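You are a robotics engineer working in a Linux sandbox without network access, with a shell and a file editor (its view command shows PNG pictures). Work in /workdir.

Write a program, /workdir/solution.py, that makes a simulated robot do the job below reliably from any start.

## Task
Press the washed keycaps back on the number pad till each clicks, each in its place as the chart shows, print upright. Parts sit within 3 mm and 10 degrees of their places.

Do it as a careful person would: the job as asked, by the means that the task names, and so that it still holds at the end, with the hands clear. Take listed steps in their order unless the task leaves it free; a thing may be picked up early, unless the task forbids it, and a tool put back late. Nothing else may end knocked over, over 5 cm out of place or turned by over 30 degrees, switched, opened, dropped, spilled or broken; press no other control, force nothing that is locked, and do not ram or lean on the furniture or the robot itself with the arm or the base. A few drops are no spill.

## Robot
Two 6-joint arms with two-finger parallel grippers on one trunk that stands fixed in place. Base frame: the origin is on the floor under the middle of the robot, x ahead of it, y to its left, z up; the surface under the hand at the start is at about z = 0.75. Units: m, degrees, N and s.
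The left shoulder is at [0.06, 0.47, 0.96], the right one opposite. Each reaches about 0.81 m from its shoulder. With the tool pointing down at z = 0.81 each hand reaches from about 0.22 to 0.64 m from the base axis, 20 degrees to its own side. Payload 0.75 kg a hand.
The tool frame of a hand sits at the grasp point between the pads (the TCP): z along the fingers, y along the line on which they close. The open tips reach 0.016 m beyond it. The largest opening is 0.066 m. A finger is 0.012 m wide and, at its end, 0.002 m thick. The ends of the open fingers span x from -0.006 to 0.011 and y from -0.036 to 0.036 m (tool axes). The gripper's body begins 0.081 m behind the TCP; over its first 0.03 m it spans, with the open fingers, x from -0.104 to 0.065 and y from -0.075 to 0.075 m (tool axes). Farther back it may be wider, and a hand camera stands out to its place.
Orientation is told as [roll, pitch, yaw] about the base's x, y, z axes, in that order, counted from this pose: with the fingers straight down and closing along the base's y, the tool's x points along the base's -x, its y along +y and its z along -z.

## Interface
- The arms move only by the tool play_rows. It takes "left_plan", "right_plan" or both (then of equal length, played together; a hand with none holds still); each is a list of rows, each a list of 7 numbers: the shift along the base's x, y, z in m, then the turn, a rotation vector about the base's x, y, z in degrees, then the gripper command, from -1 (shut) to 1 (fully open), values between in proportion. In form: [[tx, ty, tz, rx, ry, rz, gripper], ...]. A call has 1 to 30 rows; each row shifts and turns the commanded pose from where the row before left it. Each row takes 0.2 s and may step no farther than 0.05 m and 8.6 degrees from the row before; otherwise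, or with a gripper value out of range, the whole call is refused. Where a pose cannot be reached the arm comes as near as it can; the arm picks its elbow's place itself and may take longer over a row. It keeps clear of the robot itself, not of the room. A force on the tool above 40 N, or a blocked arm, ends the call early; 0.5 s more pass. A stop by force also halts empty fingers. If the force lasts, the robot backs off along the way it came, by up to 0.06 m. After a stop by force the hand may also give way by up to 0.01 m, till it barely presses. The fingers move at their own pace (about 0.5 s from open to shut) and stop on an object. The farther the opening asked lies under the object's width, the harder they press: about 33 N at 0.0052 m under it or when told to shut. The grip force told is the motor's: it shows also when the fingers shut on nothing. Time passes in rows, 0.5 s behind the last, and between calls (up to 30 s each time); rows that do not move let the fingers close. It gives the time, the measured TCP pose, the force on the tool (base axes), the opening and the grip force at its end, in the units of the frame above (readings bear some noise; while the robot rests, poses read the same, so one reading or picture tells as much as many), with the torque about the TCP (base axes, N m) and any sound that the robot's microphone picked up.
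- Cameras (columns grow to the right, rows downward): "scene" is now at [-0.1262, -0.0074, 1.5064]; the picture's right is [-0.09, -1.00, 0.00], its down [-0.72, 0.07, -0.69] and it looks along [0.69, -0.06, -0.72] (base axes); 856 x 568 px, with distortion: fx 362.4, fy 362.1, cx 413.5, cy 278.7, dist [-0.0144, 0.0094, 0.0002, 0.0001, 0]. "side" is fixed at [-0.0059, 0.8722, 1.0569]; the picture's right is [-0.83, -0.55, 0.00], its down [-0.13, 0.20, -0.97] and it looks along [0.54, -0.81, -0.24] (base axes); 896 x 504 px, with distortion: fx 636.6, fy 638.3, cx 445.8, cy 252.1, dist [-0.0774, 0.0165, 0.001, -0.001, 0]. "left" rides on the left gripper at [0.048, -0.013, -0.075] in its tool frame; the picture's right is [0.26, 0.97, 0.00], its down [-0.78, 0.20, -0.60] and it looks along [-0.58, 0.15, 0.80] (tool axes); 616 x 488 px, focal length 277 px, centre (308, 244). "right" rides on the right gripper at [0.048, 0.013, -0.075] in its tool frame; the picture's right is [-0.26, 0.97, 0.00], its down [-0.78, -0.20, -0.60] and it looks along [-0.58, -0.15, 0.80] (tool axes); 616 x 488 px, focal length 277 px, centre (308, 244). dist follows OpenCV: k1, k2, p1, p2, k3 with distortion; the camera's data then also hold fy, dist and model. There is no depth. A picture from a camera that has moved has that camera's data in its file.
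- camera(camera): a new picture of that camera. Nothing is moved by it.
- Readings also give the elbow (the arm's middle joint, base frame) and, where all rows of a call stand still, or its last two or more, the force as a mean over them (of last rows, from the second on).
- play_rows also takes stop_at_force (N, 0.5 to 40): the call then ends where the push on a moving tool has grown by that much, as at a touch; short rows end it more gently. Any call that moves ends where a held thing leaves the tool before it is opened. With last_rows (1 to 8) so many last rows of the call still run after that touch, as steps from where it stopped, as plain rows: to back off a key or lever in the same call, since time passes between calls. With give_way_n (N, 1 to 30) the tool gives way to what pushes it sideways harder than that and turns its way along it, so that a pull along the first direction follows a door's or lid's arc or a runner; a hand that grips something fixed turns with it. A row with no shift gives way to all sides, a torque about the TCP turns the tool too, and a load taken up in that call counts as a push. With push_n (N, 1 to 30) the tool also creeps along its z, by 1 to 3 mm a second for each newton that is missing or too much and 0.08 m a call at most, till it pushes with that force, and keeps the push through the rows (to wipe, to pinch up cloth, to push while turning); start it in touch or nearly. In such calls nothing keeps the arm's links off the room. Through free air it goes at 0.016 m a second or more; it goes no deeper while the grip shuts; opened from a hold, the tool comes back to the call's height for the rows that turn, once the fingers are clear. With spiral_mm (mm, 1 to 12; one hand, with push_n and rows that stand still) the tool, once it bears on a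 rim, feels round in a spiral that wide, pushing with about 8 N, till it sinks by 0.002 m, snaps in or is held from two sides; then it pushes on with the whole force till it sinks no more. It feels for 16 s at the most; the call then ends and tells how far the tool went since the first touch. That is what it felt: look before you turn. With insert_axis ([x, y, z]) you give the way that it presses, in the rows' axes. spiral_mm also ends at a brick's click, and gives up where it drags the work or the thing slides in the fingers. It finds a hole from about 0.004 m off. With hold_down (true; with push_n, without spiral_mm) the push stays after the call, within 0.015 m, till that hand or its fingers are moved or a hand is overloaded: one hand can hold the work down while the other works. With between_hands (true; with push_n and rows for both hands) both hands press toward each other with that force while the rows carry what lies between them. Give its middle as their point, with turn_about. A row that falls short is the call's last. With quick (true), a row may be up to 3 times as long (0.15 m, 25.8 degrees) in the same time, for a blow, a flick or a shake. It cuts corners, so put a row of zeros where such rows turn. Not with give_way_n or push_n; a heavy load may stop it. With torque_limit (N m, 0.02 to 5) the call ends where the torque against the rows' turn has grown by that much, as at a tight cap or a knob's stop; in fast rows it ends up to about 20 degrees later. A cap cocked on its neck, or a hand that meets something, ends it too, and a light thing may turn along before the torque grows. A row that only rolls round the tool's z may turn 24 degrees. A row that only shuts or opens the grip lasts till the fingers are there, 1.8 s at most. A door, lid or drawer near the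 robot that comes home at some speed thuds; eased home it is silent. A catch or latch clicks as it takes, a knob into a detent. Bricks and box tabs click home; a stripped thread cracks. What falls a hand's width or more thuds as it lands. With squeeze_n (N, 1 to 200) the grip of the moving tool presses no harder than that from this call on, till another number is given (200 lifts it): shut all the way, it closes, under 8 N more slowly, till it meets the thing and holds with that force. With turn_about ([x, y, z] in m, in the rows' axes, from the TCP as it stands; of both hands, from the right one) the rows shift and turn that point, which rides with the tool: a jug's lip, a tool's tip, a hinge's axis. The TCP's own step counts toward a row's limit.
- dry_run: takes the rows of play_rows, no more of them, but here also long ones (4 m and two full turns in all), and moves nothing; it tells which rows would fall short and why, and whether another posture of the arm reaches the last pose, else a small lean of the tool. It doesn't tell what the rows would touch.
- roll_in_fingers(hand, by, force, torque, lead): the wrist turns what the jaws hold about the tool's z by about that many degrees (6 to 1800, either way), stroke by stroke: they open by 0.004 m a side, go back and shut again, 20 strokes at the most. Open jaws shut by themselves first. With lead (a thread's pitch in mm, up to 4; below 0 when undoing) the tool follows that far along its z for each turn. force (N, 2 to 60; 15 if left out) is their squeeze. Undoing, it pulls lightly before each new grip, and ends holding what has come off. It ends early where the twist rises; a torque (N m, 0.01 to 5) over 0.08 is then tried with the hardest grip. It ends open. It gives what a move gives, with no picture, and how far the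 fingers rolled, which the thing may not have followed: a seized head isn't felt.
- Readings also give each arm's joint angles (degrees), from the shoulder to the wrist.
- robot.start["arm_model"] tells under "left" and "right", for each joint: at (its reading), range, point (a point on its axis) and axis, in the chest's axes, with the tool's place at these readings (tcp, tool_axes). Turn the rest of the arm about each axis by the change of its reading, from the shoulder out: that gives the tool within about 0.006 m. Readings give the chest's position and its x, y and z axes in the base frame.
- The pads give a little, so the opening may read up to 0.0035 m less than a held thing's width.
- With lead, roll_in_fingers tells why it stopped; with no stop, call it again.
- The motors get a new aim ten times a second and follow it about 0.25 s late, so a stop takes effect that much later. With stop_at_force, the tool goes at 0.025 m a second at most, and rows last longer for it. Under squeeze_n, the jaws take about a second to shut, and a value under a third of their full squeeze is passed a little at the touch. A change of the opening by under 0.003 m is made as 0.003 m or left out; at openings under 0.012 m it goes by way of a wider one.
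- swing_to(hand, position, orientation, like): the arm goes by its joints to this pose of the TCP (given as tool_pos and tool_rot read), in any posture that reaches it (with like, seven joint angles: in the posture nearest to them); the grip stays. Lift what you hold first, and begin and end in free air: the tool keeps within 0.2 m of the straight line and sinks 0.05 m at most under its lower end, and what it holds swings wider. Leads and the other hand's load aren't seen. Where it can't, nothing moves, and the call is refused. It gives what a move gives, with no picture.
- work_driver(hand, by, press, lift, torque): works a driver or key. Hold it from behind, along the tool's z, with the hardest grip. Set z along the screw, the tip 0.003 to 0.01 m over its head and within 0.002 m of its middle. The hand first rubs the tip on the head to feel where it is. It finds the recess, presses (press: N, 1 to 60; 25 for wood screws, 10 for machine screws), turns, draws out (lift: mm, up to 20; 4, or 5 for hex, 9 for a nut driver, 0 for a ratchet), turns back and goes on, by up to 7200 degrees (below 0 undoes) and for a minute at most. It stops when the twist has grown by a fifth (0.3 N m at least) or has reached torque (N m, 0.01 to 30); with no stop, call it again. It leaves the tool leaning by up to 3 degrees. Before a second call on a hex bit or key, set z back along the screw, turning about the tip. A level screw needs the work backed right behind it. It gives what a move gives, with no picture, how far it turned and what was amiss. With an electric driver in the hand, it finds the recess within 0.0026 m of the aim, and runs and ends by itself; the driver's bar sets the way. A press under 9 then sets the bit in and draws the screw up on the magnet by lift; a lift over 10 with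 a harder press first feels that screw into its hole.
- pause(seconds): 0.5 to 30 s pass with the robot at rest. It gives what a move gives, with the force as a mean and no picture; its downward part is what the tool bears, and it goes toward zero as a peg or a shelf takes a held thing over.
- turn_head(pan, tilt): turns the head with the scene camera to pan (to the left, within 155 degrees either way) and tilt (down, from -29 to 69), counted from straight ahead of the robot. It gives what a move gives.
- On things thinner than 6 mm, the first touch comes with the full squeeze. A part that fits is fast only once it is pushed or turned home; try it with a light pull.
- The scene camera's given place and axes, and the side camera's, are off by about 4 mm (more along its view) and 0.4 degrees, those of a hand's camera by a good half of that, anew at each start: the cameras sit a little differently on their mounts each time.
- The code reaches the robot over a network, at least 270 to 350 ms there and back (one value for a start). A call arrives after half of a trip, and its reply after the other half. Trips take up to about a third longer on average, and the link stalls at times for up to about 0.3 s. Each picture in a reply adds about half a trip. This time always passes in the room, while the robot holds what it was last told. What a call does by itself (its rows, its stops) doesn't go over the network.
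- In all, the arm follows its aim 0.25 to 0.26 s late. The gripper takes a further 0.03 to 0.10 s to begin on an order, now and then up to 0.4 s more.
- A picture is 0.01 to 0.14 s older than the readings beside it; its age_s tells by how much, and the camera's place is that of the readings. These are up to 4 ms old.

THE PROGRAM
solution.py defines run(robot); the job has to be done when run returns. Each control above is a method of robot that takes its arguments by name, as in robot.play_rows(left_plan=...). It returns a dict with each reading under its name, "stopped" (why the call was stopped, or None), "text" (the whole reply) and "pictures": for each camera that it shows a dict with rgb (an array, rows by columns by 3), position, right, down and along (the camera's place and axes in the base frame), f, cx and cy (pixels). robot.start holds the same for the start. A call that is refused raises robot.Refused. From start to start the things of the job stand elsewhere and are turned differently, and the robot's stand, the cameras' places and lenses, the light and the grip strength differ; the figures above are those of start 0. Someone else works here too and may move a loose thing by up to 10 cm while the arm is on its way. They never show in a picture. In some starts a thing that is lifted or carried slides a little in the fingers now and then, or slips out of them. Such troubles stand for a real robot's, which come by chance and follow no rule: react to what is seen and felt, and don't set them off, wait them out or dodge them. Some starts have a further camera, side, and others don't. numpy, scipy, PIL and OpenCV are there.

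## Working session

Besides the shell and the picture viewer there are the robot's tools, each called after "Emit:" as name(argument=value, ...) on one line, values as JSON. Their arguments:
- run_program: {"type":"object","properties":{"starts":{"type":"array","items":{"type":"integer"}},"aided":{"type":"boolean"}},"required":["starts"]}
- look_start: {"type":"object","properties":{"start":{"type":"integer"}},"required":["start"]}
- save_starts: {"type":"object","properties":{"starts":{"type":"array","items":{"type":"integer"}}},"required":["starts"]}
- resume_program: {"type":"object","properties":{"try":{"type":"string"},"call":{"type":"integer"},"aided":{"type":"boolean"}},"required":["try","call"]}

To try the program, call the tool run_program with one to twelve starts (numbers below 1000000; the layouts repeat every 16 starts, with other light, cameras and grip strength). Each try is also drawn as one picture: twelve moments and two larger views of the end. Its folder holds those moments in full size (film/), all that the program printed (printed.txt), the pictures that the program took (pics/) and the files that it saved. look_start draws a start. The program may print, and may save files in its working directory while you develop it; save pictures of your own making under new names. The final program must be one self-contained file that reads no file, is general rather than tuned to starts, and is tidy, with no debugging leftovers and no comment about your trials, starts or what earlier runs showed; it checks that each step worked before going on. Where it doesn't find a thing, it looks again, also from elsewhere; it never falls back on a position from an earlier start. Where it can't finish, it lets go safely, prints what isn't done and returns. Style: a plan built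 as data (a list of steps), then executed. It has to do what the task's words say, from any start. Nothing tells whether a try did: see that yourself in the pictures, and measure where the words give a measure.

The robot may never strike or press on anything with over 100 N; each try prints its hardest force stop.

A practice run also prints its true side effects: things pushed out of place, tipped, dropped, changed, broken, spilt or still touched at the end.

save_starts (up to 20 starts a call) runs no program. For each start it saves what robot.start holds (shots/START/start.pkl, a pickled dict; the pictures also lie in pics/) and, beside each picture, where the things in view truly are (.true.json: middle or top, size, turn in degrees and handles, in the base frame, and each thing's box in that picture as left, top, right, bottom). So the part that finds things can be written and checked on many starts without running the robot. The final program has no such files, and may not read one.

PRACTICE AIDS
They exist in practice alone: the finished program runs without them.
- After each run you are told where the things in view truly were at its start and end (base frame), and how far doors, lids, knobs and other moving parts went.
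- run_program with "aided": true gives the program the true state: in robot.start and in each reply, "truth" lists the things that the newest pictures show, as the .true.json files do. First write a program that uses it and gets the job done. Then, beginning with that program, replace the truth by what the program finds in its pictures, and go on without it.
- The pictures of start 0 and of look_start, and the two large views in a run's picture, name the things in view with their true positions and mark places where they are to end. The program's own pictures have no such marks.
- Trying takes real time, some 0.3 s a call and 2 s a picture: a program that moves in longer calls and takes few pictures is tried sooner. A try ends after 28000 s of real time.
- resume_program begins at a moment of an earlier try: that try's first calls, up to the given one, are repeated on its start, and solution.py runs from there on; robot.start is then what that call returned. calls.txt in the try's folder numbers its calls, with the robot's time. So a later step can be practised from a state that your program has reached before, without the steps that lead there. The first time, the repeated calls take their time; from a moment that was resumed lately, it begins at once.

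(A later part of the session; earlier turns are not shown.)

```bash
cd /workdir && cat s/plan.py s/arm.py
```

```text
# ---------------------------------------------------------------- choosing grips

GRIP_DEPTH = 8.7  # of the fingertips under a cap's top; only that low down are its sides steep
RELEASE = 6  # by how much the fingers open to let go
CRUISE = TABLE + 75  # height of the fingertips on the way
SOCKET = np.array([0, 0, -CAP_HEIGHT])
# Outermost points of the hand's body and its camera, and points all over a finger's end, in the tool's frame.
HAND_BODY = np.vstack([box((-104,), (-25, 25), (-85, -111)), box((65,), (-30, 30), (-70, -111)),
                       box((-35, 35), (-75, 75), (-81, -111))])
FINGER_END = np.vstack([np.linspace(ring[:2], ring[2:], 4).reshape(-1, 3)
                        for ring in np.linspace(FINGER[:4], FINGER[4:8], 9)[:6]])
QUARTERS, LEANS = np.array(list(itertools.product(range(0, 360, 90), range(-30, 41, 5)))).T
LEAN_COSTS = (LEANS / 12) ** 2 - LEANS / 40


def grip_pose(quarter, lean):
    """The tool in the frame of the cap that it holds. A leaning fingertip holds with its lower corner."""
    contact = TIP - [4 * np.clip(lean / 15, -1, 1), 0, 0]
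    return yaw(quarter) @ shift(0, 0, -GRIP_DEPTH) @ pitch(lean) @ DOWN @ shift(*-contact)


GRIPS = np.array([grip_pose(quarter, lean) for quarter, lean in zip(QUARTERS, LEANS)])


def grip_depth(held):
    """How far the fingertips reach under the top of a cap that has this pose in the tool's frame."""
    return -carry(inv(held), TIP + box((-5, 5), (0,), (0,)))[:, 2].min()


def grip_width(key, held):
    return np.ptp(carry(held, SHAPES[key])[:, 1])


def raised(tools, z=CRUISE):
    """The same poses of the tool with the fingertips at a height."""
    tools = tools.copy()
    tools[..., 2, 3] = z - tools[..., 2, :3] @ TIP
    return tools


def strain(arm, tools, wall):
    """How awkward poses of the tool are for an arm; infinite near its limits or near an obstacle.
    A stretched arm is inexact. The wall is the line x = wall[0] * y + wall[1] beyond which things may stand."""
    _, lift, elbow, forearm, wrist, spin = np.moveaxis(np.degrees(arm.inverse(tools)), -1, 0)
    x, y, z = np.moveaxis(tools[..., :3, :3] @ HAND_BODY.T + tools[..., :3, 3:], -2, 0)
    beyond = np.max(x - np.polyval(wall, y), -1)
    clear = (beyond < 45) & np.all(z > np.where(x < 205, TABLE + 105, TABLE + 22), -1)
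    within = (lift < 66) & (elbow > 32) & (abs(forearm) < 120) & (wrist > 22) & (wrist < 120) & (abs(spin) < 163)
    excess = np.maximum([(lift - 58) / 4, (66 - elbow) / 7, (40 - wrist) / 10, beyond / 20], 0)
    return np.where(clear & within, np.sum(excess ** 2, 0) + (spin / 160) ** 4, np.inf)


def handling_costs(arm, tools, wall):
    """The cost of coming down to each of an array of poses of the tool."""
    return np.maximum(strain(arm, tools, wall), strain(arm, raised(tools), wall))


def shortfall(tool, openings, seated):
    """By how much a pose of the tool in the pad's frame is too low for the fingers to move through
    some openings clear of the stems and the seated caps."""
    points = carry(tool, np.vstack([finger for opening in openings for finger in fingers(FINGER_END, opening)]))
    return np.max(relief(points, seated) - points[:, 2])


def crowding(key, held, seated):
    """How far over its seat a held cap has to be let go because of its neighbours; 0 if they leave room."""
    width = grip_width(key, held)
    lacking = shortfall(place(key) @ inv(held), (width, width + RELEASE), seated)
    return grip_depth(held) if lacking > 0 and lacking > grip_depth(held) - (SEATED_TOP - STEM_TOP) + 0.1 else 0


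def seating_costs(key, seated):
    """The cost of each grip at a key: few keys on the camera's side, or no room for the fingers."""
    in_sight = [sum((inv(place(key) @ yaw(quarter)) @ place(other))[0, 3] < -5 for other in CHART) for quarter in QUARTERS]
    return 6 / (np.array(in_sight) + 0.4) + CROWDING_COST * np.array([crowding(key, inv(grip), seated) > 0 for grip in GRIPS])


CROWDING_COST = 3


# ---------------------------------------------------------------- the arms

UPPER_ARM, FOREARM, HAND = np.array([59.55, 0, 300]), 300, 199.7
STIFFNESS = np.array([43, 265, 227, 10.4, 80, 10.4])  # of the joints, N m per radian
DOWN = pitch(180)
OPEN = 66
TIP = np.array([3.7, 0, 15.2])  # between the ends of the fingers, in the tool's frame
# One finger, counted from its gripping face, and three edges of its outline as the hand camera sees it.
FINGER = np.vstack([box((-1.2, 8.7), (0, 2), (15.3,)), box((-10.8, 14.2), (2.5, 13.7), (-12,)),
                    box((-24, 21), (6, 28), (-48,))])
FINGER_EDGES = np.array([[[9.314, 3.455, 12], [14.194, 13.688, -12]], [[8.5, 0.253, 15.395], [2, 0.064, 14.99]],
                         [[-2.673, 0.547, 11], [-20.795, 5.487, -40]]])


class Trouble(Exception):
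    """Something did not go as planned."""


def fingers(points, opening):
    return [(points + [0, opening / 2, 0]) * [1, side, 1] for side in (1, -1)]


class Arm:
    """One arm, steered in joint angles (radians) with allowance for the friction and give of its joints."""

    def __init__(self, robot, hand):
        model = robot.start['arm_model'][hand]
        self.robot, self.hand, self.side = robot, hand, 1 if hand == 'left' else -1
        self.shoulder = 1000 * (np.array(model['point'][1]) + robot.start['chest position'])
        self.signs = np.where([1, 0, 0, 1, 0, 1], model['axis'][0][2], 1)
        self.mount = shift(47.7, -12.7 * self.side, -75.45)
        self.mount[:3, :3] = Rotation.from_matrix([[0.256 * self.side, -0.7757, -0.5768],
                                                   [0.9667, 0.2055 * self.side, 0.1525 * self.side],
                                                   [0, -0.5967, 0.8025]]).as_matrix()
        self.aim, self.joint_aims, self.trim = None, None, np.zeros(6)
        self.gap, self.clicked = OPEN, False
        self.read(robot.start)

    def links(self, q):
        waist = shift(*self.shoulder) @ turn(2, q[..., 0])
        upper = waist @ turn(1, q[..., 1])
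        elbow = upper @ shift(*UPPER_ARM) @ turn(1, q[..., 2])
        forearm = elbow @ shift(0, 0, FOREARM) @ turn(2, q[..., 3])
        wrist = forearm @ turn(1, q[..., 4])
        return waist, upper, elbow, forearm, wrist, wrist @ turn(2, q[..., 5]) @ shift(0, 0, HAND)

    def forward(self, q):
        return self.links(q)[5]

    def jacobian(self, q, point=np.zeros(3)):
        """How each joint moves a point of the tool (three rows) and turns the tool (three rows)."""
        links = self.links(q)
        axes = np.array([link[:3, axis] for link, axis in zip(links, (2, 1, 1, 2, 1, 2))])
        levers = carry(links[5], point) - np.array([link[:3, 3] for link in links])
        return np.vstack([np.cross(axes, levers).T, axes.T])

    def inverse(self, poses):
        """The joint angles for poses of the tool, NaN where they are out of reach."""
        x, y, z = np.moveaxis(poses[..., :3, 3] - HAND * poses[..., :3, 2] - self.shoulder, -1, 0)
        upper, crank = norm(UPPER_ARM), np.arctan2(UPPER_ARM[0], UPPER_ARM[2])
        with np.errstate(invalid='ignore'):
            bend = np.arccos((x * x + y * y + z * z - upper ** 2 - FOREARM ** 2) / (2 * upper * FOREARM))
        waist, elbow = np.arctan2(y, x), bend + crank
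        lift = np.arctan2(np.hypot(x, y), z) - np.arctan2(FOREARM * np.sin(bend), upper + FOREARM * np.cos(bend)) - crank
        rest = turn(1, -lift - elbow) @ turn(2, -waist) @ poses
        return np.stack([waist, lift, elbow, np.arctan2(rest[..., 1, 2], rest[..., 0, 2]),
                         np.arccos(np.clip(rest[..., 2, 2], -1, 1)), np.arctan2(rest[..., 2, 1], -rest[..., 2, 0])], -1)

    def read(self, reply):
        """Take the joint angles from a reply, refined by the finer reading of the tool's position."""
        q = np.radians(np.delete(reply[self.hand + '_joint angles'], 2)) * self.signs
        slopes = self.jacobian(q)[:3]
        miss = 1000 * np.array(reply[self.hand + '_tool_pos']) - self.forward(q)[:3, 3]
        self.joints = q + slopes.T @ np.linalg.solve(slopes @ slopes.T + 290 ** 2 * np.eye(3), miss)
        self.pose = self.forward(self.joints)
        self.opening = 1000 * reply[self.hand + '_opening']
        self.clicked |= 'snap' in str(reply.get('heard'))
        self.reply = reply  #dbg

    def call(self, control, **arguments):
        try:
            reply = control(**arguments)
        except self.robot.Refused as refusal:
            raise Trouble(f'a move of the {self.hand} arm was refused: {refusal}') from None
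        self.read(reply)
        note = [l for l in reply['text'].split('\n') if not l.startswith(('time', 'left', 'right', 'chest', 'head', 'heard: snap'))]  #dbg
        if note: dbg('      NOTE', note, self.opening, carry(self.pose, TIP))  #dbg
        if reply['stopped']:
            raise Trouble(f'the {self.hand} arm was {reply["stopped"]}')

    def swing(self, pose):
        """Swing through free air, which also tells where the arm is aimed."""
        orientation = Rotation.from_matrix((pose @ DOWN)[:3, :3]).as_euler('xyz', degrees=True)
        self.aim = None
        self.call(self.robot.swing_to, hand=self.hand, position=(pose[:3, 3] / 1000).tolist(),
                  orientation=orientation.tolist())
        self.aim, self.joint_aims = pose, self.inverse(pose)

    def play(self, aims, **options):
        rows = []
        for at, to in zip([self.aim, *aims], aims):
            step = np.r_[(to - at)[:3, 3] / 1000, to_vector(to @ inv(at))[:3]]
            count = 1 + int(max(norm(step[:3]) / 0.049, norm(step[3:]) / 8.5))
            rows += [step / count] * count
        self.aim = None
        self.play_rows(rows, **options)
        self.aim = aims[-1]

    def play_rows(self, rows, **options):
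        rows = [[*map(float, row), float(2 * self.gap / OPEN - 1)] for row in rows]
        for first in range(0, len(rows), 30):
            self.call(self.robot.play_rows, **{self.hand + '_plan': rows[first:first + 30]}, **options)

    def slack(self, q):
        """The middle and half the width of the band in which a joint's aim may lie without moving it."""
        reach = norm((self.forward(q)[:3, 3] - self.shoulder)[:2])
        middle = np.radians([0, 0.25 - 0.0029 * reach, -0.35, 0, -0.05, 0])
        return middle + self.trim, np.radians([0.15, 0.2 + 0.0013 * reach, 0.38, 0.1, 0.1, 0.06])

    def move(self, goal, pace=35, still=()):
        """Move to joint angles, by at most pace mm a row, and settle there. Still joints keep their aims."""
        if np.isnan(goal).any():
            raise Trouble(f'a pose is out of the {self.hand} arm\'s reach')
        start, target = self.joints, self.forward(goal)
        middle, half = self.slack(goal)
        for joint in still:
            middle[joint] = self.joint_aims[joint] - goal[joint]
        self.joint_aims = goal + middle
        way = np.clip((goal - start) / np.radians(0.06), -1, 1)
        for count in itertools.count(1):
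            shares = np.linspace(0, 1, count + 1)[1:]
            path = start + shares[:, None] * (goal - start)
            poses = self.forward(path)
            dip = self.pose[2, 3] + shares * (target - self.pose)[2, 3] - poses[:, 2, 3]
            path[:, 1] -= np.maximum(dip, 0) / norm((poses[:, :3, 3] - self.shoulder)[:, :2], axis=1)
            aims = self.forward(path + middle + way * half)
            steps = np.array([to_vector(inv(at) @ to) for at, to in zip([self.pose, *poses], poses)])
            if norm(steps[:, 3:], axis=1).max() <= pace and norm(steps[:, :3], axis=1).max() <= 6.5:
                break
        self.play([*aims, aims[-1], aims[-1], self.forward(self.joint_aims)])
        log('move', hand=self.hand, start=start, goal=goal, end=self.joints, middle=middle, half=half, count=count, force=self.reply[self.hand + '_contact_force'])  #dbg

    def go(self, pose, pace=35):
        self.move(self.inverse(pose), pace)

    def nearby(self, q, pose, point):
        """Joint angles close to q that bring a point of the tool and the tool's heading to where a pose
        has them. The waist and the elbow, whose friction spoils small moves, stay as they are."""
        q, used = q.copy(), [1, 3, 4, 5]
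        for _ in range(4):
            now = self.forward(q)
            miss = np.r_[carry(pose, point) - carry(now, point), np.radians(to_vector(pose @ inv(now))[2])]
            q[used] += np.linalg.solve(self.jacobian(q, point)[np.ix_([0, 1, 2, 5], used)], miss)
        return q

    def approach(self, pose, height):
        """Go to that far above a pose, from where small moves lead on to it."""
        self.move(self.nearby(self.inverse(pose), shift(0, 0, height) @ pose, TIP), pace=18)

    def rise(self, height):
        self.nudge(shift(0, 0, height) @ self.pose, TIP, False)

    def nudge(self, pose, point, free=True):
        """A small exact move of a point of the tool. Gives the error that is left. Moves through free air
        also teach how this arm's joints sag."""
        start, goal = self.joints, self.nearby(self.joints, pose, point)
        self.move(goal, pace=8, still=(0, 2))
        error = carry(self.pose, point) - carry(pose, point)
        if free and norm(error) < 4:
            moved = np.array([0, goal[1] - start[1] > np.radians(0.2), 0, 1, 1, 1])
            self.trim += 0.2 * moved * np.clip(goal - self.joints, -0.005, 0.005)
        return error

    def press(self, goal, force):
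        """Push straight down with about that force, at joint angles where the tool meets something."""
        middle, _ = self.slack(goal)
        give = -self.jacobian(goal, TIP)[2] / 1000 / STIFFNESS
        self.play(self.forward(goal + middle + np.outer(np.linspace(0, force, 6)[[1, 2, 3, 4, 5, 5, 5]], give)))
        dbg('      press', force, self.reply[self.hand + '_contact_force'], 'opening', self.opening, 'click' * self.clicked)  #dbg

    def get_clear(self):
        """After a call that ended early: rise, and find out again where the arm is aimed."""
        self.play_rows([[0, 0, 0.01, 0, 0, 0]] * 2 + [[0, 0, 0.03, 0, 0, 0]] * 4)
        self.swing(shift(0, 0, 20) @ self.pose)

    def relax(self):
        self.move(self.joints)

    def set_gap(self, gap, **options):
        self.gap = gap
        self.play([self.aim], **options)

    def look(self):
        """A picture of the hand's camera, with the fingers hidden."""
        rgb = self.robot.camera(camera=self.hand)['pictures'][self.hand]['rgb']
        log('look', hand=self.hand, pose=self.pose, mount=self.mount, opening=self.opening, rgb=rgb)  #dbg
        view = View(rgb, self.pose @ self.mount)
        return view.without([(self.pose, finger) for finger in fingers(FINGER, self.opening)], 3)

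    def calibrate(self, view):
        """Find how the camera sits on the hand, from the outline of the open fingers. True if it shows well."""
        shares = [np.linspace(0.08, 0.92, count)[:, None] for count in (14, 6, 14)]
        points = np.vstack([a + share * (b - a) for (a, b), share in zip(FINGER_EDGES, shares)])
        ahead = np.vstack([a + (share + 0.01) * (b - a) for (a, b), share in zip(FINGER_EDGES, shares)])
        inside = np.tile([3, 5, -2], (len(points), 1))
        points, ahead, inside = (np.vstack(fingers(part, self.opening)) for part in (points, ahead, inside))
        pose = self.pose
        for reach in (22, 12, 6, 3, 2):
            pixels = view.project(pose, points)
            normals = (view.project(pose, ahead) - pixels)[:, ::-1] * [1, -1]
            outward = np.sign(np.sum((pixels - view.project(pose, inside)) * normals, 1))
            normals *= (outward / norm(normals, axis=1))[:, None]
            offsets, _ = find_edges(np.log(view.grey + 15) if reach > 3 else view.grey, pixels, normals, reach, 1)
            clue = points, normals / max(0.3, reach / 6), pixels + offsets[:, None] * normals
            pose = adjust(view, pose, [clue], self.pose, (0.15, 0.15, 0.15, 3, 3, 3))
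        dbg('   mount', self.hand, to_vector(inv(self.pose) @ pose), np.median(abs(offsets)).round(2), np.mean(abs(offsets) < 0.7).round(2))  #dbg
        if np.mean(abs(offsets) < 0.7) < 0.85:
            return False
        self.mount = inv(pose) @ view.pose
        return True
```

```bash
cd /workdir && cat s/see.py s/scene.py; cut -c1-200 s/legends.py | head -20; tail -25 s/legends.py | cut -c1-200
```

```text
# ---------------------------------------------------------------- measuring in pictures

FOCAL, CENTRE = 277.3, np.array([307.5, 243.5])
SCALE = 4  # pixels per mm of patterns


class View:
    """A picture of a hand camera, its pose, and the pixels that nothing hides."""

    def __init__(self, rgb, pose):
        self.rgb = rgb.astype(np.float32)
        self.grey = self.rgb @ np.float32([0.5, 0.3, 0.2])
        self.red = self.rgb[..., 0] - self.rgb[..., 1:].mean(2)
        # Shadows blur a cap's outline in brightness, but hardly in hue.
        self.hues = self.rgb @ np.float32([[0.3, 1.5, 1.8], [0.3, 1.5, -1.8], [0.3, -3, 0]])
        self.pose, self.to_camera = pose, inv(pose)
        self.free = np.pad(np.ones(np.subtract(self.grey.shape, 6), np.float32), 3)

    def project(self, pose, points):
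        seen = carry(self.to_camera @ pose, points)
        return seen[..., :2] / np.maximum(seen[..., 2:], 5) * FOCAL + CENTRE

    def on_plane(self, pixels, z):
        rays = np.concatenate([(pixels - CENTRE) / FOCAL, np.ones_like(pixels[..., :1])], -1) @ self.pose[:3, :3].T
        return self.pose[:3, 3] + rays * (z - self.pose[2, 3]) / np.minimum(rays[..., 2:], -0.05)

    def sharpness(self, pose):
        """Pixels per mm at a pose."""
        return FOCAL / max((self.to_camera @ pose)[2, 3], 5)

    def without(self, solids, margin=2):
        """The same view with the outlines of convex solids (pose, points) hidden."""
        view = copy.copy(self)
        view.free = self.free.copy()
        for pose, points in solids:
            hull = cv2.convexHull(np.round(self.project(pose, points)).astype(np.int32))
            cv2.fillConvexPoly(view.free, hull, 0)
            cv2.polylines(view.free, [hull], True, 0, 2 * margin)
        return view

    def shows(self, pixels):
        return sample(self.free, pixels, cv2.INTER_LINEAR) > 0.99


def sample(image, pixels, how=cv2.INTER_CUBIC):
    pixels = pixels.astype(np.float32)
    if pixels.ndim == 2:
        return sample(image, pixels[None], how)[0]
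    return cv2.remap(image, pixels, None, how, borderMode=cv2.BORDER_REPLICATE)


def grid(half_x, half_y, scale=SCALE):
    """Points of a level patch, in the order of a picture's pixels."""
    nx, ny = round(half_x * scale), round(half_y * scale)
    x, y = np.meshgrid(np.arange(-nx, nx + 1) / scale, np.arange(ny, -ny - 1, -1) / scale)
    return np.stack([x, y, 0 * x], -1)


def blur(image, sigma):
    return cv2.GaussianBlur(image, (0, 0), sigma) if sigma > 0.2 else image


def correlate(image, pattern, mask, grain=2.0):
    """Normalised correlation of a masked pattern with every part of an image."""
    mask = mask.astype(np.float32)
    count = mask.sum()
    pattern = ((pattern - (pattern * mask).sum() / count) * mask).astype(np.float32)
    image = image - image.mean()
    match, total, squares = (cv2.matchTemplate(a, b, cv2.TM_CCORR)
                             for a, b in [(image, pattern), (image, mask), (image * image, mask)])
    spread = np.maximum(squares - total ** 2 / count, 0) + grain ** 2 * count
    return match / np.sqrt(spread * (np.sum(pattern ** 2) + 1e-6))


def peak(scores, scale):
    """The best score and its offset from the middle, in mm."""
    i, j = np.unravel_index(scores[1:-1, 1:-1].argmax(), np.subtract(scores.shape, 2))
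    p = scores[i:i + 3, j:j + 3]
    mixed = (p[2, 2] + p[0, 0] - p[0, 2] - p[2, 0]) / 4
    bend = np.array([[p[1, 0] - 2 * p[1, 1] + p[1, 2], mixed], [mixed, p[0, 1] - 2 * p[1, 1] + p[2, 1]]])
    slope = np.array([p[1, 2] - p[1, 0], p[2, 1] - p[0, 1]]) / 2
    dx, dy = np.clip(-np.linalg.lstsq(bend, slope, rcond=None)[0], -1, 1)
    return p[1, 1], np.array([j + 1 + dx - (scores.shape[1] - 1) / 2, (scores.shape[0] - 1) / 2 - i - 1 - dy, 0]) / scale


def outline(view, pose, shape, spacing=2.5):
    """Points along the visible outline of a convex shape, with their pixels and outward normals."""
    corners = view.project(pose, shape)
    first = cv2.convexHull(corners.astype(np.float32), returnPoints=False).ravel()
    second = np.roll(first, -1)
    along = corners[second] - corners[first]
    lengths = np.minimum(norm(along, axis=1), 2000) + 1e-9
    ends = np.cumsum(lengths)
    marks = np.arange(0, ends[-1], spacing)
    side = np.searchsorted(ends, marks)
    share = ((ends[side] - marks) / lengths[side])[:, None]
    points = shape[first[side]] * share + shape[second[side]] * (1 - share)
    pixels = view.project(pose, points)
    normals = along[side, ::-1] * [1, -1] / lengths[side, None]
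    normals *= np.sign(np.sum((pixels - corners.mean(0)) * normals, 1))[:, None]
    seen = view.shows(pixels)
    return points[seen], pixels[seen], normals[seen]


def inset(corners, pixels):
    """How far pixels lie inside the convex outline of some corners."""
    hull = cv2.convexHull(corners.astype(np.float32))[:, 0]
    normals = (np.roll(hull, -1, 0) - hull)[:, ::-1] * [-1, 1]
    normals /= norm(normals, axis=1)[:, None] + 1e-9
    return np.min(pixels @ normals.T - np.sum(hull * normals, 1), -1)


def find_edges(image, pixels, normals, reach, sign=0):
    """The clearest edge within reach along each normal (sign 1: brighter outside) and its strength."""
    steps = np.arange(-reach - 1.5, reach + 1.6, 0.25)
    across = pixels[:, None] + steps[:, None] * normals[:, None]
    profiles = sum(sample(image, across + k * normals[:, None, ::-1] * [1, -1]) for k in (-1, 0, 1)) / 3
    slopes = 4 * gaussian_filter(profiles.reshape(len(pixels), len(steps), -1), (0, 2, 0), (0, 1, 0), mode='nearest')
    strength = sign * slopes.mean(2) if sign else norm(slopes, axis=2)
    rows = np.arange(len(pixels))
    best = (strength * np.exp(-0.5 * (steps / (1.5 * reach)) ** 2))[:, 5:-5].argmax(1) + 5
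    for _ in range(3):
        before, here, after = (strength[rows, best + k] for k in (-1, 0, 1))
        best = np.clip(best + (after > here) - (before > here), 4, len(steps) - 5)
    before, here, after = (strength[rows, best + k] for k in (-1, 0, 1))
    offsets = steps[best] + 0.25 * np.clip((before - after) / (2 * (before - 2 * here + after) - 1e-9), -1, 1)
    return offsets, here


def adjust(view, pose, clues, prior, spread):
    """The pose that best meets the clues and the prior. A clue (points, directions, pixels) says that
    the points show at the pixels as far as the directions go; these are scaled by 1 / error."""
    points, directions, pixels = (np.concatenate(part) for part in zip(*clues))
    weight = np.diag(1 / np.square(spread, dtype=float))
    for _ in range(4):
        relative = view.to_camera @ pose
        seen = carry(relative, points)
        depth = np.maximum(seen[:, 2:], 5)
        misses = np.sum((seen[:, :2] / depth * FOCAL + CENTRE - pixels) * directions, 1)
        pull = np.c_[directions, -np.sum(directions * seen[:, :2] / depth, 1)] * FOCAL / depth @ relative[:3, :3]
        slopes = np.c_[np.radians(np.cross(points, pull)), pull]
        trusted = slopes.T / (1 + (misses / 1.5) ** 2)
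        step = np.linalg.solve(trusted @ slopes + weight, trusted @ misses + weight @ to_vector(inv(prior) @ pose))
        pose = pose @ from_vector(-step)
    return pose


def outline_clue(view, pose, shape, reach):
    """The edges found along a shape's outline, and the share of the outline that lies on one."""
    points, pixels, normals = outline(view, pose, shape)
    if len(points) < 8:
        return (points, normals, pixels), 0.0
    offsets, strength = find_edges(view.hues, pixels, normals, reach)
    trust = np.clip(strength / 10, 0, 1) / max(0.3, reach / 6)
    clue = points, normals * trust[:, None], pixels + (offsets - 0.12)[:, None] * normals
    return clue, np.mean((abs(offsets) < 0.8) & (strength > 3))


# ---------------------------------------------------------------- finding caps

PRINT_HALF = 6.25
SHADE = 1.2 * SCALE  # shadows change more slowly than over this many pixels
LIGHT_INK = ('lock', 'slash', 'star', 'minus', 'plus')
INK = np.frombuffer(zlib.decompress(base64.b85decode(''.join(PACKED_LEGENDS.split()))), np.uint8)
LEGENDS = {key: ink.astype(np.float32) * (0.25 if key in LIGHT_INK else -0.16)
           for key, ink in zip(CHART, INK.reshape(-1, 51, 51))}


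def print_middle(key):
    """The middle of the square that holds the print, which on long caps is at the left or top end."""
    return shift(*stretch(key) * [-1, 1], 0)


def legend(key, sharpness, scale=SCALE):
    """A cap's print as it looks in a picture with that many pixels per mm."""
    softer = 0.55 * np.sqrt(max(min(sharpness, scale) ** -2 - 3.0 ** -2, 0))
    return sample(blur(LEGENDS[key], softer * SCALE), 25 + grid(PRINT_HALF, PRINT_HALF, scale)[..., :2] * [SCALE, -SCALE])


def evened(patch, seen):
    """The seen pixels of a patch, with the shadows taken out."""
    weights = seen.astype(np.float32)
    return (patch * blur(weights, SHADE) / (blur(patch * weights, SHADE) + 1e-6) - 1)[seen]


def legend_clue(view, key, pose):
    """What the print says about a cap's pose, and how well it matches there."""
    points = carry(print_middle(key), grid(PRINT_HALF, PRINT_HALF))
    pixels = view.project(pose, points)
    seen = view.shows(pixels) & (inset(view.project(pose, SHAPES[key]), pixels) > 1.5)
    pattern = legend(key, view.sharpness(pose))
    if abs(pattern[seen]).sum() < 0.4 * abs(pattern).sum():
        return (np.zeros((0, 3)), np.zeros((0, 2)), np.zeros((0, 2))), 0.0
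    image, ink = evened(sample(view.grey, pixels), seen), evened(1 + pattern, seen)
    match = image @ ink / np.sqrt((image @ image + 1e-4 * len(image)) * (ink @ ink))
    contrast = abs(pattern).max()
    misses = (image / max(image @ ink / (ink @ ink), 0.2) - ink) / contrast
    steps = np.array([pixels[26, 25] - pixels[25, 25], pixels[25, 26] - pixels[25, 25]])
    slopes = np.stack(np.gradient(pattern / contrast / blur(1 + pattern, SHADE)), -1)[seen]
    steep = norm(slopes, axis=1) > 0.05
    slopes = slopes[steep] @ np.linalg.pinv(steps).T
    targets = pixels[seen][steep] - slopes * (misses[steep] / (np.sum(slopes ** 2, 1) + 1e-9))[:, None]
    return (points[seen][steep], slopes / 0.25, targets), match


def fit_cap(view, key, pose, prior, spread):
    """Refine a cap's pose. Gives the pose, the match of the print and that of the outline."""
    for reach in (4, 4, 3, 2, 1.5, 1.5):
        ink, match = legend_clue(view, key, pose)
        edges, share = outline_clue(view, pose, SHAPES[key], reach)
        pose = adjust(view, pose, [ink, edges], prior, spread)
    return pose, match, share


def scan(view, image, patterns, near, radius, scale, angles):
    """Search an image for square patterns, in the plane of a pose and within a radius of it.
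    Gives for each pattern its distinct likely poses, the best first."""
    size = len(patterns[0])
    points = grid(radius + size / scale / 2, radius + size / scale / 2, scale)
    inner = np.s_[size // 2:-(size // 2), size // 2:-(size // 2)]
    within = norm(points[inner], axis=2) <= radius
    image = blur(image, 0.4 * view.sharpness(near) / scale)
    hints = [[] for _ in patterns]
    for angle in angles:
        frame = near @ yaw(angle)
        pixels = view.project(frame, points)
        patch = sample(image, pixels, cv2.INTER_LINEAR)
        mean, squares, seen = (cv2.blur(a, (size, size))[inner]
                               for a in (patch, patch * patch, view.shows(pixels).astype(np.float32)))
        weight = within * (seen > 0.55) / np.sqrt(np.maximum(squares - mean ** 2, 0) + 16)
        for pattern, found in zip(patterns, hints):
            pattern = ((pattern - pattern.mean()) / (pattern.std() * pattern.size)).astype(np.float32)
            _, score, _, (j, i) = cv2.minMaxLoc(cv2.matchTemplate(patch, pattern, cv2.TM_CCORR) * weight)
            found.append((score, frame @ shift(*points[inner][i, j])))
    result = []
    for found in hints:
        result.append([])
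        for score, pose in sorted(found, key=lambda hint: -hint[0])[:20]:
            if score > 0.35 and all(norm(to_vector(inv(other) @ pose) / [25, 25, 25, 6, 6, 6]) > 1 for _, other in result[-1]):
                result[-1].append((score, pose))
    return result


def legend_hints(view, keys, near, radius, swing=180):
    """Likely keys and their poses by the print alone, the best first."""
    patterns = [legend(key, view.sharpness(near), 2) for key in keys]
    found = scan(view, view.grey, patterns, near, radius + 10, 2, np.arange(-swing, swing + 1, 10)[:36])
    hints = [(score, key, pose @ inv(print_middle(key)))
             for key, poses in zip(keys, found) for score, pose in poses[:6 if key in LIGHT_INK else 2]]
    return [(key, pose) for _, key, pose in sorted(hints, key=lambda hint: -hint[0])]


def find_caps(view, keys, near, radius, swing=180, spread=(3, 3, 30, 30, 30, 10)):
    """Poses of the face-up caps within a radius of a pose and turned from it by swing degrees at most."""
    fits = []
    for key, hint in legend_hints(view, keys, near, radius, swing):
        if any(quality > 1.2 and (key == other or norm((pose - hint)[:2, 3]) < 15) for quality, other, pose, _, _ in fits):
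            continue
        pose, match, share = fit_cap(view, key, hint, hint, spread)
        if match > 0.72 and share > 0.5 and angle_between(pose[:3, 2], near[:3, 2]) < 4 * spread[0]:
            fits.append((match + 0.3 * share, key, pose, match, share))
    found = {}
    for _, key, pose, match, share in sorted(fits, key=lambda fit: -fit[0]):
        if key not in found and all(norm((other - pose)[:2, 3]) > 15 for other in found.values()):
            found[key] = pose
            dbg('      found', key, 'match %.2f share %.2f sharp %.1f' % (match, share, view.sharpness(pose)), to_vector(pose))  #dbg
    return found


def fit_print(view, key, pose, spread):
    """Refine a cap's pose by its print alone. Gives the pose and the match."""
    prior = pose
    for _ in range(5):
        ink, match = legend_clue(view, key, pose)
        pose = adjust(view, pose, [ink], prior, spread)
    return pose, match


# ---------------------------------------------------------------- finding the pad

STEM_HALF = 5.5


def stem(eye):
    """How red a bare switch looks from a point, in the plane of the foot of its cross."""
    x, y, _ = np.moveaxis(grid(STEM_HALF, STEM_HALF, 2 * SCALE), -1, 0)

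    def cross(height):
        a, b = abs(x + height * eye[0] / eye[2]), abs(y + height * eye[1] / eye[2])
        return (np.maximum(a, b) < 2.05) & (np.minimum(a, b) < 0.6)

    look = np.clip((3.6 - abs(x)) * 8 + 0.5, 0, 1) * np.clip((2.8 - abs(y)) * 8 + 0.5, 0, 1)
    look[np.any([cross(height) for height in np.linspace(0, STEM_TOP - STEM_FOOT, 10)], 0)] = 0.35
    look[cross(STEM_TOP - STEM_FOOT)] = 1
    return blur(look, 2.5)[::2, ::2]


def seated_solids(pad, seated):
    return [(pad @ place(key), SHAPES[key]) for key in seated]


def key_marks(view, pad, seated, reach):
    """For each key in sight: how well its print or its stem matches, a point of it and its pixel."""
    between = view.without(seated_solids(pad, seated), 1)
    marks = {}
    for key in CHART:
        if key in seated:
            frame, half, source, image = place(key) @ print_middle(key), PRINT_HALF, view, view.grey
        else:
            frame, half, source, image = place(key, STEM_FOOT), STEM_HALF, between, view.red
        pose = pad @ frame
        seen = source.shows(view.project(pose, grid(half, half)))
        if seen.mean() < 0.5:
            continue
        pattern = legend(key, view.sharpness(pose)) if key in seated else stem((inv(pose) @ view.pose)[:3, 3])
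        if abs(pattern[seen]).sum() > 0.85 * abs(pattern).sum():
            patch = sample(image, view.project(pose, grid(half + reach, half + reach)))
            score, offset = peak(correlate(patch, pattern, seen), SCALE)
            marks[key] = score, frame[:3, 3], view.project(pose, offset)
    return marks


def fit_pad(view, pad, seated, spread=(2, 2, 4, 6, 6, 6), reach=6):
    """Refine the pad's pose. Gives the pose and how many keys bear it out, or 0 if the pad is not there."""
    prior = pad
    for reach, error in ((reach, 1.5), (2, 0.4), (1, 0.15)):
        marks = key_marks(view, pad, seated, reach)
        good = [mark for mark in marks.values() if mark[0] > 0.7]
        if not good:
            return pad, 0
        clues = [(np.array([point, point]), np.eye(2) / error, np.array([pixel, pixel])) for _, point, pixel in good]
        pad = adjust(view, pad, clues, prior, spread)
    misses = np.array([norm(view.project(pad, point) - pixel) for _, point, pixel in good])
    agreed = np.sum(misses < 1)
    _, pixels, normals = outline(view.without(seated_solids(pad, seated)), pad, CASE, 6)
    on_edge = find_edges(view.rgb, pixels, normals, 2 * view.sharpness(pad))[1] > 8 if len(pixels) > 20 else [True]
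    dbg('      pad', agreed, 'of', len(marks), 'score %.2f miss %.2f edge %.2f/%d' % (np.median([m[0] for m in good]), np.median(misses), np.mean(on_edge), len(pixels)), to_vector(inv(prior) @ pad))  #dbg
    return pad, agreed * (agreed >= 0.7 * len(marks) and np.mean(on_edge) > 0.6)


def find_pad(view, near, radius, seated):
    """The pad's pose, searched for within a radius of a pose, or None."""
    hints = []
    bare = [key for key in CHART if key not in seated]
    if len(bare) > 5:
        points = grid(50, 50, 0.6)
        spots = sum(np.exp(-np.sum((points - place(key, 0)[:3, 3]) ** 2, -1) / 25) for key in bare)
        crimson = np.maximum(view.red - abs(view.rgb[..., 1] - view.rgb[..., 2]), 0)
        hints += [pose for _, pose in scan(view, crimson, [spots], near, radius, 0.6, range(0, 360, 4))[0][:4]]
    if seated:
        boldest = sorted(seated, key=lambda key: (key in LIGHT_INK, -abs(LEGENDS[key]).sum()))[:6]
        for key, pose in legend_hints(view, boldest, near @ shift(0, 0, SEATED_TOP), radius + 45)[:6]:
            hints.append(fit_print(view, key, pose, (1, 1, 20, 20, 20, 5))[0] @ inv(place(key)))
    fits = [fit_pad(view, hint, seated, (3, 3, 10, 20, 20, 10)) for hint in hints]
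    pad, count = max(fits, key=lambda fit: fit[1], default=(None, 0))
    return pad if count >= 7 else None


# ---------------------------------------------------------------- the table from the head camera

TABLE = 750
MAP_SCALE = 0.5
MAP = grid(350, 800, MAP_SCALE) + [550, 0, TABLE]


def top_view(picture):
    """The head camera's picture laid out on the table, and where it has any."""
    axes = np.array([picture['right'], picture['down'], picture['along']])
    seen = (MAP - 1000 * np.array(picture['position'])) @ axes.T
    flat = seen[..., :2] / np.maximum(seen[..., 2:], 1)
    x, y = np.moveaxis(flat, -1, 0)
    k1, k2, p1, p2, k3 = picture.get('dist', np.zeros(5))
    r2 = x * x + y * y
    flat = flat * (1 + r2 * (k1 + r2 * (k2 + r2 * k3)))[..., None]
    flat += np.stack([2 * p1 * x * y + p2 * (r2 + 2 * x * x), 2 * p2 * x * y + p1 * (r2 + 2 * y * y)], -1)
    pixels = flat * [picture['f'], picture.get('fy', picture['f'])] + [picture['cx'], picture['cy']]
    inside = (r2 < 4) & np.all((pixels >= 0) & (pixels < picture['rgb'].shape[1::-1]), -1)
    return sample(picture['rgb'].astype(np.float32), pixels, cv2.INTER_LINEAR), inside


def patches(mask):
    """The table points of each connected patch of a mask, the largest first."""
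    count, labels = cv2.connectedComponents(mask.astype(np.uint8))
    return sorted((MAP[labels == label, :2].astype(np.float32) for label in range(1, count)), key=len, reverse=True)


def overview(picture):
    """The corners of each tray, the middle of the pad if its red stems show, and for each point of
    the map how far the bare table reaches around it."""
    top, inside = top_view(picture)
    grey = top.mean(2)
    white = np.median(top[inside & (grey > np.percentile(grey[inside], 70))], 0)
    red, green, blue = np.moveaxis(blur(top / white, 1), -1, 0)
    total = red + green + blue + 0.1
    bluish = inside & ((blue - red) / total > 0.1) & (total < 1.8)
    bluish = cv2.morphologyEx(bluish.astype(np.uint8), cv2.MORPH_OPEN, np.ones((5, 5)))
    trays = [cv2.boxPoints(cv2.minAreaRect(patch)) for patch in patches(bluish)[:2]
             if len(patch) > 15000 * MAP_SCALE ** 2]
    crimson = inside & ((red - green - abs(green - blue)) / total > 0.04) & (total < 1.2)
    stems = patches(cv2.morphologyEx(crimson.astype(np.uint8), cv2.MORPH_CLOSE, np.ones((11, 11))))
    pad = stems[0].mean(0) if stems and len(stems[0]) > 1200 * MAP_SCALE ** 2 else None
    room = cv2.distanceTransform((inside & (total > 1.8)).astype(np.uint8), cv2.DIST_L2, 5) / MAP_SCALE
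    return trays, pad, room

# The print of each cap, in the chart's order: 51 x 51 pixels of ink, 0 to 5, packed.
PACKED_LEGENDS = '''
c-rk<iI(H24z(8l|1UqI1%%@mDgDwjRb$RfbyDSPcDQI`+kR7m@d<JWBtq0rOgRiO+oQO14uZThOE#2;FljalLDVeeA2@!3endj(5F(On1Oi7nk3Rvme
~zDoQgS@rY=sdB%HJ&)D<17T3ckH?KbolhV+B7T$DelUxwMZ`Ud0mtvSn%69PMOJYl|6#+OIc#s+CXQ(joS4(06&kM#WkS>66}pRsuw?@z!6d#kay@t6
ncydmm{ddBH-9SYhXawMP_Ue+GTO_873&MO%!tgss^2RQryerPO7Y*YwfhAC7^ee?J~OUd~c*@?Vj6)hM)PqvNJ!N3kxWU}%%X#twkZ7m&#SKE}d;!|h
2=`X#$Va*qI_^DkDLgsvzN!mAa(uSR2snO@Q-=lBRZ*Fyzpr&!9dMd_L^lU|pt@l=2aqOXy%(AZ+#7mL&Gbrb=iZv?dYVtp+C6c91TzJ^m<Hg%zCuV`B
kPSvMVOGrsZK~NU#w-9m&42Z7rvGeAFDMWTQDHzHA7vHe;<$VL+b^1QIDNuU9ult+q9!%P_vQ+y%dh|K#N8RW``L*|C?ba^`YILRMYTF--k=+`yj}E}`
7yAsjjWzviGb({Vtd;?F09Vq{(mO#dlYP%pvp#?JeWz+BOtnn7T9bz0QhNc{o2%8mmI;;XK3H?QSZz+>mm3({+{EH|<l5lc>UD25;rgJbdM3rXbG7b5l
&Q8x?99bXjy_@f3k_Usu9gc`*VX^`y8fgmJ?Tk5_;8n!{1vm{D(R8K6xYdXb}IuMJCjN0*4wcPbl5h`V;{sM6(K#62+3M=Jt1OENCk4DSy5%lg;f$KKN
1X6PDkvi5%|PDC>uZbGghvp{ZLlvOsqmiCdm_z96`7M61J;CL6&pr&Wk3Ku55K^g(DE|yCBTU+uH$J2MS7O;<8huAU-USmVC}hkDipJ#WCH`MM^s6OKr
K}Dvv92(v%qMNl$vxlb-aX|K{1?I^7-)m?E*VbjL45Bx-zY@BH$P{HX-_HBlLIOX3c~ju+`+4NrQ~lb-aXU%&15Z!5uoq-o1vKu{%BV=G>ZVUWYa3SY^
Hjy+rorbVK>vf69?f$|FK$}1`hNU^Mb6^T?;1-V!CiFGA<S--v2RnPE2v3Remp7*L|bpNa-Wt)Stj`t%w5URH@mNWST0@cY_9g%yv>$z+N16*(8c3>%L
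#ediNrXb`sTU{s|@yyWi_~%22n{|0HFAWkRL=L5deapqR!-4g503QcvY`Oq41N}A%nt@?Epf?Pv1w4*D7sSS$#Jo>m*=Cw#O=RCtzYSZ)w#`E;pVmiyD
g@OS@K~%NHmTS99)gi_fK5h{x`1dP?P)djvu|POnvI|R9j(mLek=_^QvEIDVr~pN2!u6=I;H92wB6Cz1ilO|w*|+O8--gH{(412h9bU_vII$tTZQw!)K
oKto$<t!R#11aW8|Um#Kdy0YDCi?Q)-`?_)(55(H}w}RhbV8Hkm&r=@Jh5lBJ3u%UD|xL@}J(|B!~JI;-65#|zG@Lq%h&%4*0}Ww*Leu4vKpHOH7{%gj
{opZH#eU!P2JGo$}R5i<~&AgTJp^xh;SJOnw$h{J3GbnatrfUzEwlN=L}I2@64Gy^3A5vCV-iAlGA_Fm;Xa-kOJUIKXxaVI26#tg(xdyJH0B^Mzl36e>
HDRnxvqNCtQR5uo?6s!}))pS9xzH`q6QEm;TE*k_Xvoq}4CTvtU#V-J?1BK?*hClKL=5u8T{0<+&#t}=B3p7is^vPO;b+%R}w|!e)4TY&bmy^4ku5#`P
vIpxNQ42rHWHMfz%chy<^*1*^sby_oda-`X<ic?M?XB1%>_gp|w^}e*7i{#OK$i8#*cU=Bmpv0-OscNN)S%Q;w;V}w)LPFkySTnF@0c8y%0wV(K53Sdq
>g!c(YQ`yDm#yCbq|%aQwxNaNVRb=Ob~P9^}-xSB63bRPPSTrnjmD_OS9Sa=$c%})WB2#>GKPcAxhS{sQdCymubB2^h+I=INU~@(W|#C3&n_=geO9u0r
GB27Lx)cNWoP;L8d0r9!>u&vzx9>mP0ORA~<kEyz7F+x{$^B!>(QCMfF>0L~n;0jrT>Acu|)o^fhb5JOrj{8Stw5&{Vtq)v$s{ED5!SQaGAu)S}Z~4JS
}}y*8~#JM>Mak5A~~VfygnLS_M?i$zpElG`lZ8&%>>Qflq)isamSDGFQD@+7UnNNsxhK9g83>kF~yn~TvjXy;<g4ybDnf%${2OLV6)(sLtMWJ#<xpvkC
+F#M5}StPWzd*?3t|61H@B1JUg!Hil|2XYT~l!?UxI#<Sm!)4DTu8sxda;!sXzb}MG6eE>VT|8>fm^{l|)a9MS3)a$pIkNd-L^4@-rC9+=F#4o5Aa=V0
9iQoNN;dejb~iSL^8oLi#{vIIPkPcf&v7-69mJ9|iw7s)3-;OOxvZ$X1B@^IDFGRnNk6zVOUB%G6h~sqBcw9H!8MZd$FI9Oe-Lrl?-<$g@@IpXtx0O<)
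2`@SY=)20h*g+$G%#Ux>wWV$$e47G06LKKeV#?tDT(qt5;0S<6C~5I^Ft|b@j0j|<~(!axiB~4Fsi9@GWh87lXT10)k2&(vvWVj#7wVBNXghsFKb`k60
%D@+HzDhBl!8$67h;6-?8Q<t$Q&wi$2Y-t%B;HE6yy@ds$s-HFDOqd`#@}+At$j(?Ar7+_-h>MLH_xj`E~fP_sjDmQwoAZ^99ibp_{T^bfB}KhPMh=nw
P{B2%L)J3SmSN4f6AotM?rk@}ruFQQH@80t+gf<yO9zGyM(LQQR;CVMqc?*5w>>N0u`^tLncYEcjID@ccWue+DG+fpqjg$WqTGP$2`KwPYZs-5{09WoT
MF!z_d=taekX^3w1h<UxMh*4x1<~7x*Lhi~nBi0+0Tp(`D-wu)T?}hMR%Z0yQu)mkfUxIAkh7`KeoP>=dVn$<&=7!%xe6A-a7IpPoh#4PZk1qEuoWq*_
Xy0eK5f0u|6s}nHT?md#B`0}sw>J>Fg2*Bsh(r%`^F9}xI4Dy0P$s-qf5%@opA)nj>)O4p@D4(K_{vRvpyfB7b_r>&c<s&DwbP`Rs=`}{9H^Ci&yX!ue
Wq>BB?CznY_|*fy2Ce^vkY$Y&4tq`q1B!}h>kt2Zc&%H0EL*jx={GtyBcRDxjX-Sd18?ptL8Z^P{d%OL}@wHFrvy}uwRv-N+rsOq1fb!rg}_@lpy4|mc
m4(9%MwSe&P&}wI*%ep3166ta!2a)+@R+P}#XwmC#tqW9M3=J3C-h_{eaV&m(Hr>*>`hCCwvOqXHu5BewKBilT1dvf~TY!oqBBL{J*<<{9s7(W9x|)x_
E1K1?n#1(|F+*N_lEmQxT9ZA;Xv^Jt*&Czr_Qpf)I}cta-n-SDP>P{Ez5V>UC!Jp~*w86@t;^dyepup&IZsf%|Q669e!*bENatzRy;JizXg9Nf8`2-Ci
8dpBil_b?NXK)|k)h7&}7zjw|T|J%;ChxV}{VOIjT>%%Pzcn{GQGe>IDU{RvO<n01-bO{-`vx}kCLAu}J3@;Fk0}XvB=qhVubc72E4%PGa+UZi+L;vTe
qPoH^DNj!|Q@<4UKAh~|F+~*PeIBVWie{YDjs!WwCNqVDz<x26NeFP5Fa?vr3lYMlKE%2qC4F{B@)rXygGG}o-1>+GJB7$Gst`7<U?ui0DfRn6)nCT!A
4HB%&^efW12O@HaCUIduw|U3Zkda?VTzrZv*{f1hroh&QD*pZaFkC*;Ie2sobG))hq&2An){GWmXc=Z7la5Fna;cw*#%1QzJaMll!<dhoEUCKr%{ovO_
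lICN-9Jc1+UUh<5@dd#A}IGV}27XV#OCLZ|V_sG^$RBs6!I#MqYCcTm!1Zme4TRV`p1@YVI6plGW*Lofdcz?KzKOvsvA?vqaFFV1oEZ;x}?x4Js7E=m-
(q;RO;@@h#qwMhDWsrQnjnbEqGh9ELz!*3|=Gx;(hqGta?o;Fb`LsNp5LMAcXf&n2PX6N(lMEp6kzSRCGmT@uyyg}mdv;US4YU<yC)TQk0ggi@jhiFYG
JwXfNNBb}b5!gj0-YlJa5zM?G*OdVpOgHa*!H2AAV7%vE0uy1&B-re;Ohy4I-hd5{(H-rOU5AbJdiVgvBh7w-|7!{c7@(Ph%0jK9~A-W`;pF;_vXWNNX
Tq~fDC{WJj!2`L=l6=YYRa3@;Xnk7EfrHaB4H1uf$|;cj&IN?|!iRWToi7AH@AYRTdD4@f^rR>KRgzV`u-2nqP(h^F<$YPtKNH(<TFnRM17X&Ul$1i&?
iq>3`AL_P5AICCD0<Dgsm#}Tqym0S7G2+h%nubH)7=~?$mu$db)eqA56PGvs^9Jep;RvORX$J|mbse`k<KF-s`Dj(`_K4D$<<<nU`nZ>adLf2tx6C=1f
`9KsT*4tM9^g;a6c{ocmZMA;vbm)00Mc4m9C2~VWGd)3;9S)4K4D{>YjUpXgD11*XY4bKIT|r=6Q50gE&Dj6msDOWnw^su*=ErnjU6Izy9t914GU^Als
w_UqUQ^_Ko?42N1$-+?GgqALK@jGck-Ad;+jO=}Axer;l%C#US!x7rN&CMb-8P5ajgrN;8C^4yoh<bz8OV*&6;KX~rEtz7ll6t?s#*54?Ikzc+LR34CY
{ATONjhQfepdB=4Vx4H1RQN(97+(W2C$c_3`)w_nE+cYZE0$LZW)wkLHfmuo>AZQTRth^_R-JVk|GQ%-;2_dzrBuI6oN|U^eja=Th7!PHf8aDQOaBhbs
gyCo&s{iB)@;^51U|R
'''
```

```bash
cd /workdir && ls; ls runs | tail -30; cat lib.py; cat sm.sh; cat t7.py; cat ed.py; ls x; cat x/e1.py
```

```text
a1.py
a2.py
a3.py
a4.py
an4.py
body.py
build.sh
cal1.py
cal2.py
cal3.py
cal4.py
cap0.py
capviews.pkl
capviews2.pkl
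dev.py
e1.py
ed.py
fing.py
geo0.py
kin0.py
lib.py
lib0.py
lib1.py
lib2.py
lib3.py
mkleg.py
mont.py
montage.py
padviews.pkl
pics
plt.py
rect.py
runs
s
s_021
s_025
shots
sm.sh
solution.py
start0
stiff.py
sweep.py
sweep2.py
sysid.py
sysid2.py
sysid3.py
t1.py
t10.py
t11.py
t12.py
t13.py
t14.py
t15.py
t16.py
t2.py
t3.py
t4.py
t5.py
t6.py
t7.py
t8.py
t9.py
tpl0.pkl
tpl0.py
tpl1.py
v
x
014_start0
015_start0
016_start0
017_start0
018_start0
019_start0
019_start19
019_start39
020_start0
021_start0
021_start1
021_start2
022_start0
023_start0
024_start0
025_start0
025_start1
025_start3
025_start4
025_start5
025_start6
026_start1
027_start1
028_start0
028_start1
029_start1
030_start1
031_start1
032_start1
032_start5
import pickle,sys,glob,json,os,time
for f in os.environ.get('PARTS','head legends geo parts see scene arm').split(): exec(compile(open(f's/{f}.py').read(),f's/{f}.py','exec'))
np.set_printoptions(suppress=True,linewidth=200,precision=2)
from mont import mont
def camT(p):
    R=np.array([p['right'],p['down'],p['along']]).T
    u,s,v=np.linalg.svd(R); T=np.eye(4); T[:3,:3]=u@v; T[:3,3]=np.array(p['position'])*1000; return T
VERB=True
def dbg(*a):
    if VERB: print(*a)
cv2.setNumThreads(1)
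def logs(run):
    L=[]
    with open(f'runs/{run}/log.pkl','rb') as f:
        while 1:
            try: L.append(pickle.load(f))
            except EOFError: break
    looks=[e for e in L if e['kind']=='look']; files=sorted([f for f in glob.glob(f'runs/{run}/pics/*.png') if 'left' in f or 'right' in f],key=lambda f:int(os.path.basename(f).split('_')[0])); files=[f for f in files if not os.path.basename(f).startswith('000')]
    for e,f in zip(looks,files[-len(looks):] if len(files)>=len(looks) else files): e['file']=f
    return L
def view_of(e):
    rgb=cv2.imread(e['file'])[...,::-1]; assert int(rgb.sum())==e['sum']
    return View(rgb,e['pose']@e['mount']).without([(e['pose'],f) for f in fingers(FINGER,e['opening'])],3)
def mkarm(h):
    class R: start=pickle.load(open('shots/0/start.pkl','rb'))
    return Arm(R,h)
#!/bin/bash
# compact summary of a run's log
awk '/^ROUTE/{printf "\n%d %s %s %s q%s l%s %s", NR,$2,$4,substr($5,1,1),$6,$7,($8=="None"?"":"relay")} /crowded/{printf " CROWD"} /held /&&/tip/{d=$NF; sub(/\]/,"",d); if(d=="")d=$(NF-1); printf " d%s m%s",d,$4} /press /{printf " p%s%s",$2,($NF=="click"?"*":"")} /RETRY/{printf " RETRY"} /NO CLICK/{$1="";$2="";$3="";printf " NOCLICK%s",$0} /FINGERTIP/{printf " TIP"} /^TROUBLE/{printf " !%d:%s",NR,substr($0,9,70)} /heard/{printf " {%s}",$0} END{print ""}' runs/$1/dbg.txt | sed 's/  */ /g'
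exec(open('lib.py').read())
ims=[]; cache={}
for a in sys.argv[1:]:
    run,n=a.split(':'); run=glob.glob('runs/%s_start%s'%tuple(run.split('/')))[0][5:]
    if run not in cache: cache[run]=[e for e in logs(run) if e['kind']=='look']
    im=cv2.imread(cache[run][int(n)-1]['file'])
    if os.environ.get('Z'): im=cv2.resize(im[90:290,190:430],None,fx=1.75,fy=1.75,interpolation=cv2.INTER_CUBIC)
    else: im=cv2.resize(im,(420,333),interpolation=cv2.INTER_AREA)
    cv2.putText(im,a,(5,20),0,0.6,(0,0,255),2); ims.append(im)
mont(ims,'v/a.png',3)
def sub(f,a,b):
    s=open(f).read(); assert a in s,(f,a); open(f,'w').write(s.replace(a,b))
def between(f,a,b,new):
    s=open(f).read(); i=s.index(a); j=s.index(b,i+1) if b else len(s); open(f,'w').write(s[:i]+new+s[j:])
arm0.py
core.py
e1.py
e2.py
e3.py
e4.py
e5.py
exp.py
pre.py
pre2.py
vis0.py


def run(robot):
    job = Job(Counting(robot))
    job.wake(); job.survey_table(); job.locate_caps(); job.locate_pad()
    dbg('CHECK', checkpoint(job))
    key = 'five'
    while True:
        arm, grip, spot = job.route(key)
        job.pick(arm, key, grip)
        if spot is None: break
        job.put_down(arm, spot)
    dbg('CHECK', checkpoint(job))
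    job.line_up(arm, key)
    for h, dx, dy, more in [(5, 0, 0, 1.0), (6.5, 0, 0, 0.3), (8.5, 0, 0, 2), (6.5, 0.8, 0, 1), (6.5, 0, 0.8, 3), (6.5, 1.3, 0, 3), (6.5, 0, -1.3, 3), (8.5, 1, 1, 3), (4.5, 1.8, 0, 3), (4.5, 0, 2.3, 3), (6.5, 0, 0, 3)]:
        target = job.pads[arm] @ place(key) @ shift(dx, dy, h)
        for _ in range(3):
            e = job.steer(arm, target)
            if norm(e) < 0.5: break
        job.sight_held(arm, view := arm.look())
        pad = job.sight_pad(arm, view, True)
        cap = arm.pose @ job.held[1]
        dbg('BEFORE', (h, dx, dy), to_vector(inv(pad @ place(key)) @ cap), carry(inv(pad @ place(key)) @ cap, SOCKET) - SOCKET)
        was = arm.opening
        arm.set_gap(was + more)
        dbg('OPEN', was, more, arm.opening, arm.reply[arm.hand + '_grip_force'])
        held, job.held = job.held, None
        arm.set_gap(was + 8)
        view = arm.look()
        cap, match, share = fit_cap(view, key, pad @ place(key) @ shift(dx, dy, 2), pad @ place(key) @ shift(dx, dy, 2), (10, 10, 10, 3, 3, 3))
        pad = job.sight_pad(arm, view.without([(cap, SHAPES[key])]), True)
        dbg('AFTER', '%.2f %.2f' % (match, share), to_vector(inv(pad @ place(key)) @ cap), carry(inv(pad @ place(key)) @ cap, SOCKET) - SOCKET)
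        dbg('CHECK', checkpoint(job))
        tool = levelled(cap, cap[2, 3]) @ grip
        for _ in range(3):
            e = arm.nudge(tool, TIP)
            if norm(e) < 0.9: break
        arm.set_gap(0)
        job.held = key, inv(arm.pose) @ cap
        arm.rise(5)
        job.sight_held(arm, view := arm.look())
        pad = job.sight_pad(arm, view, True)
```

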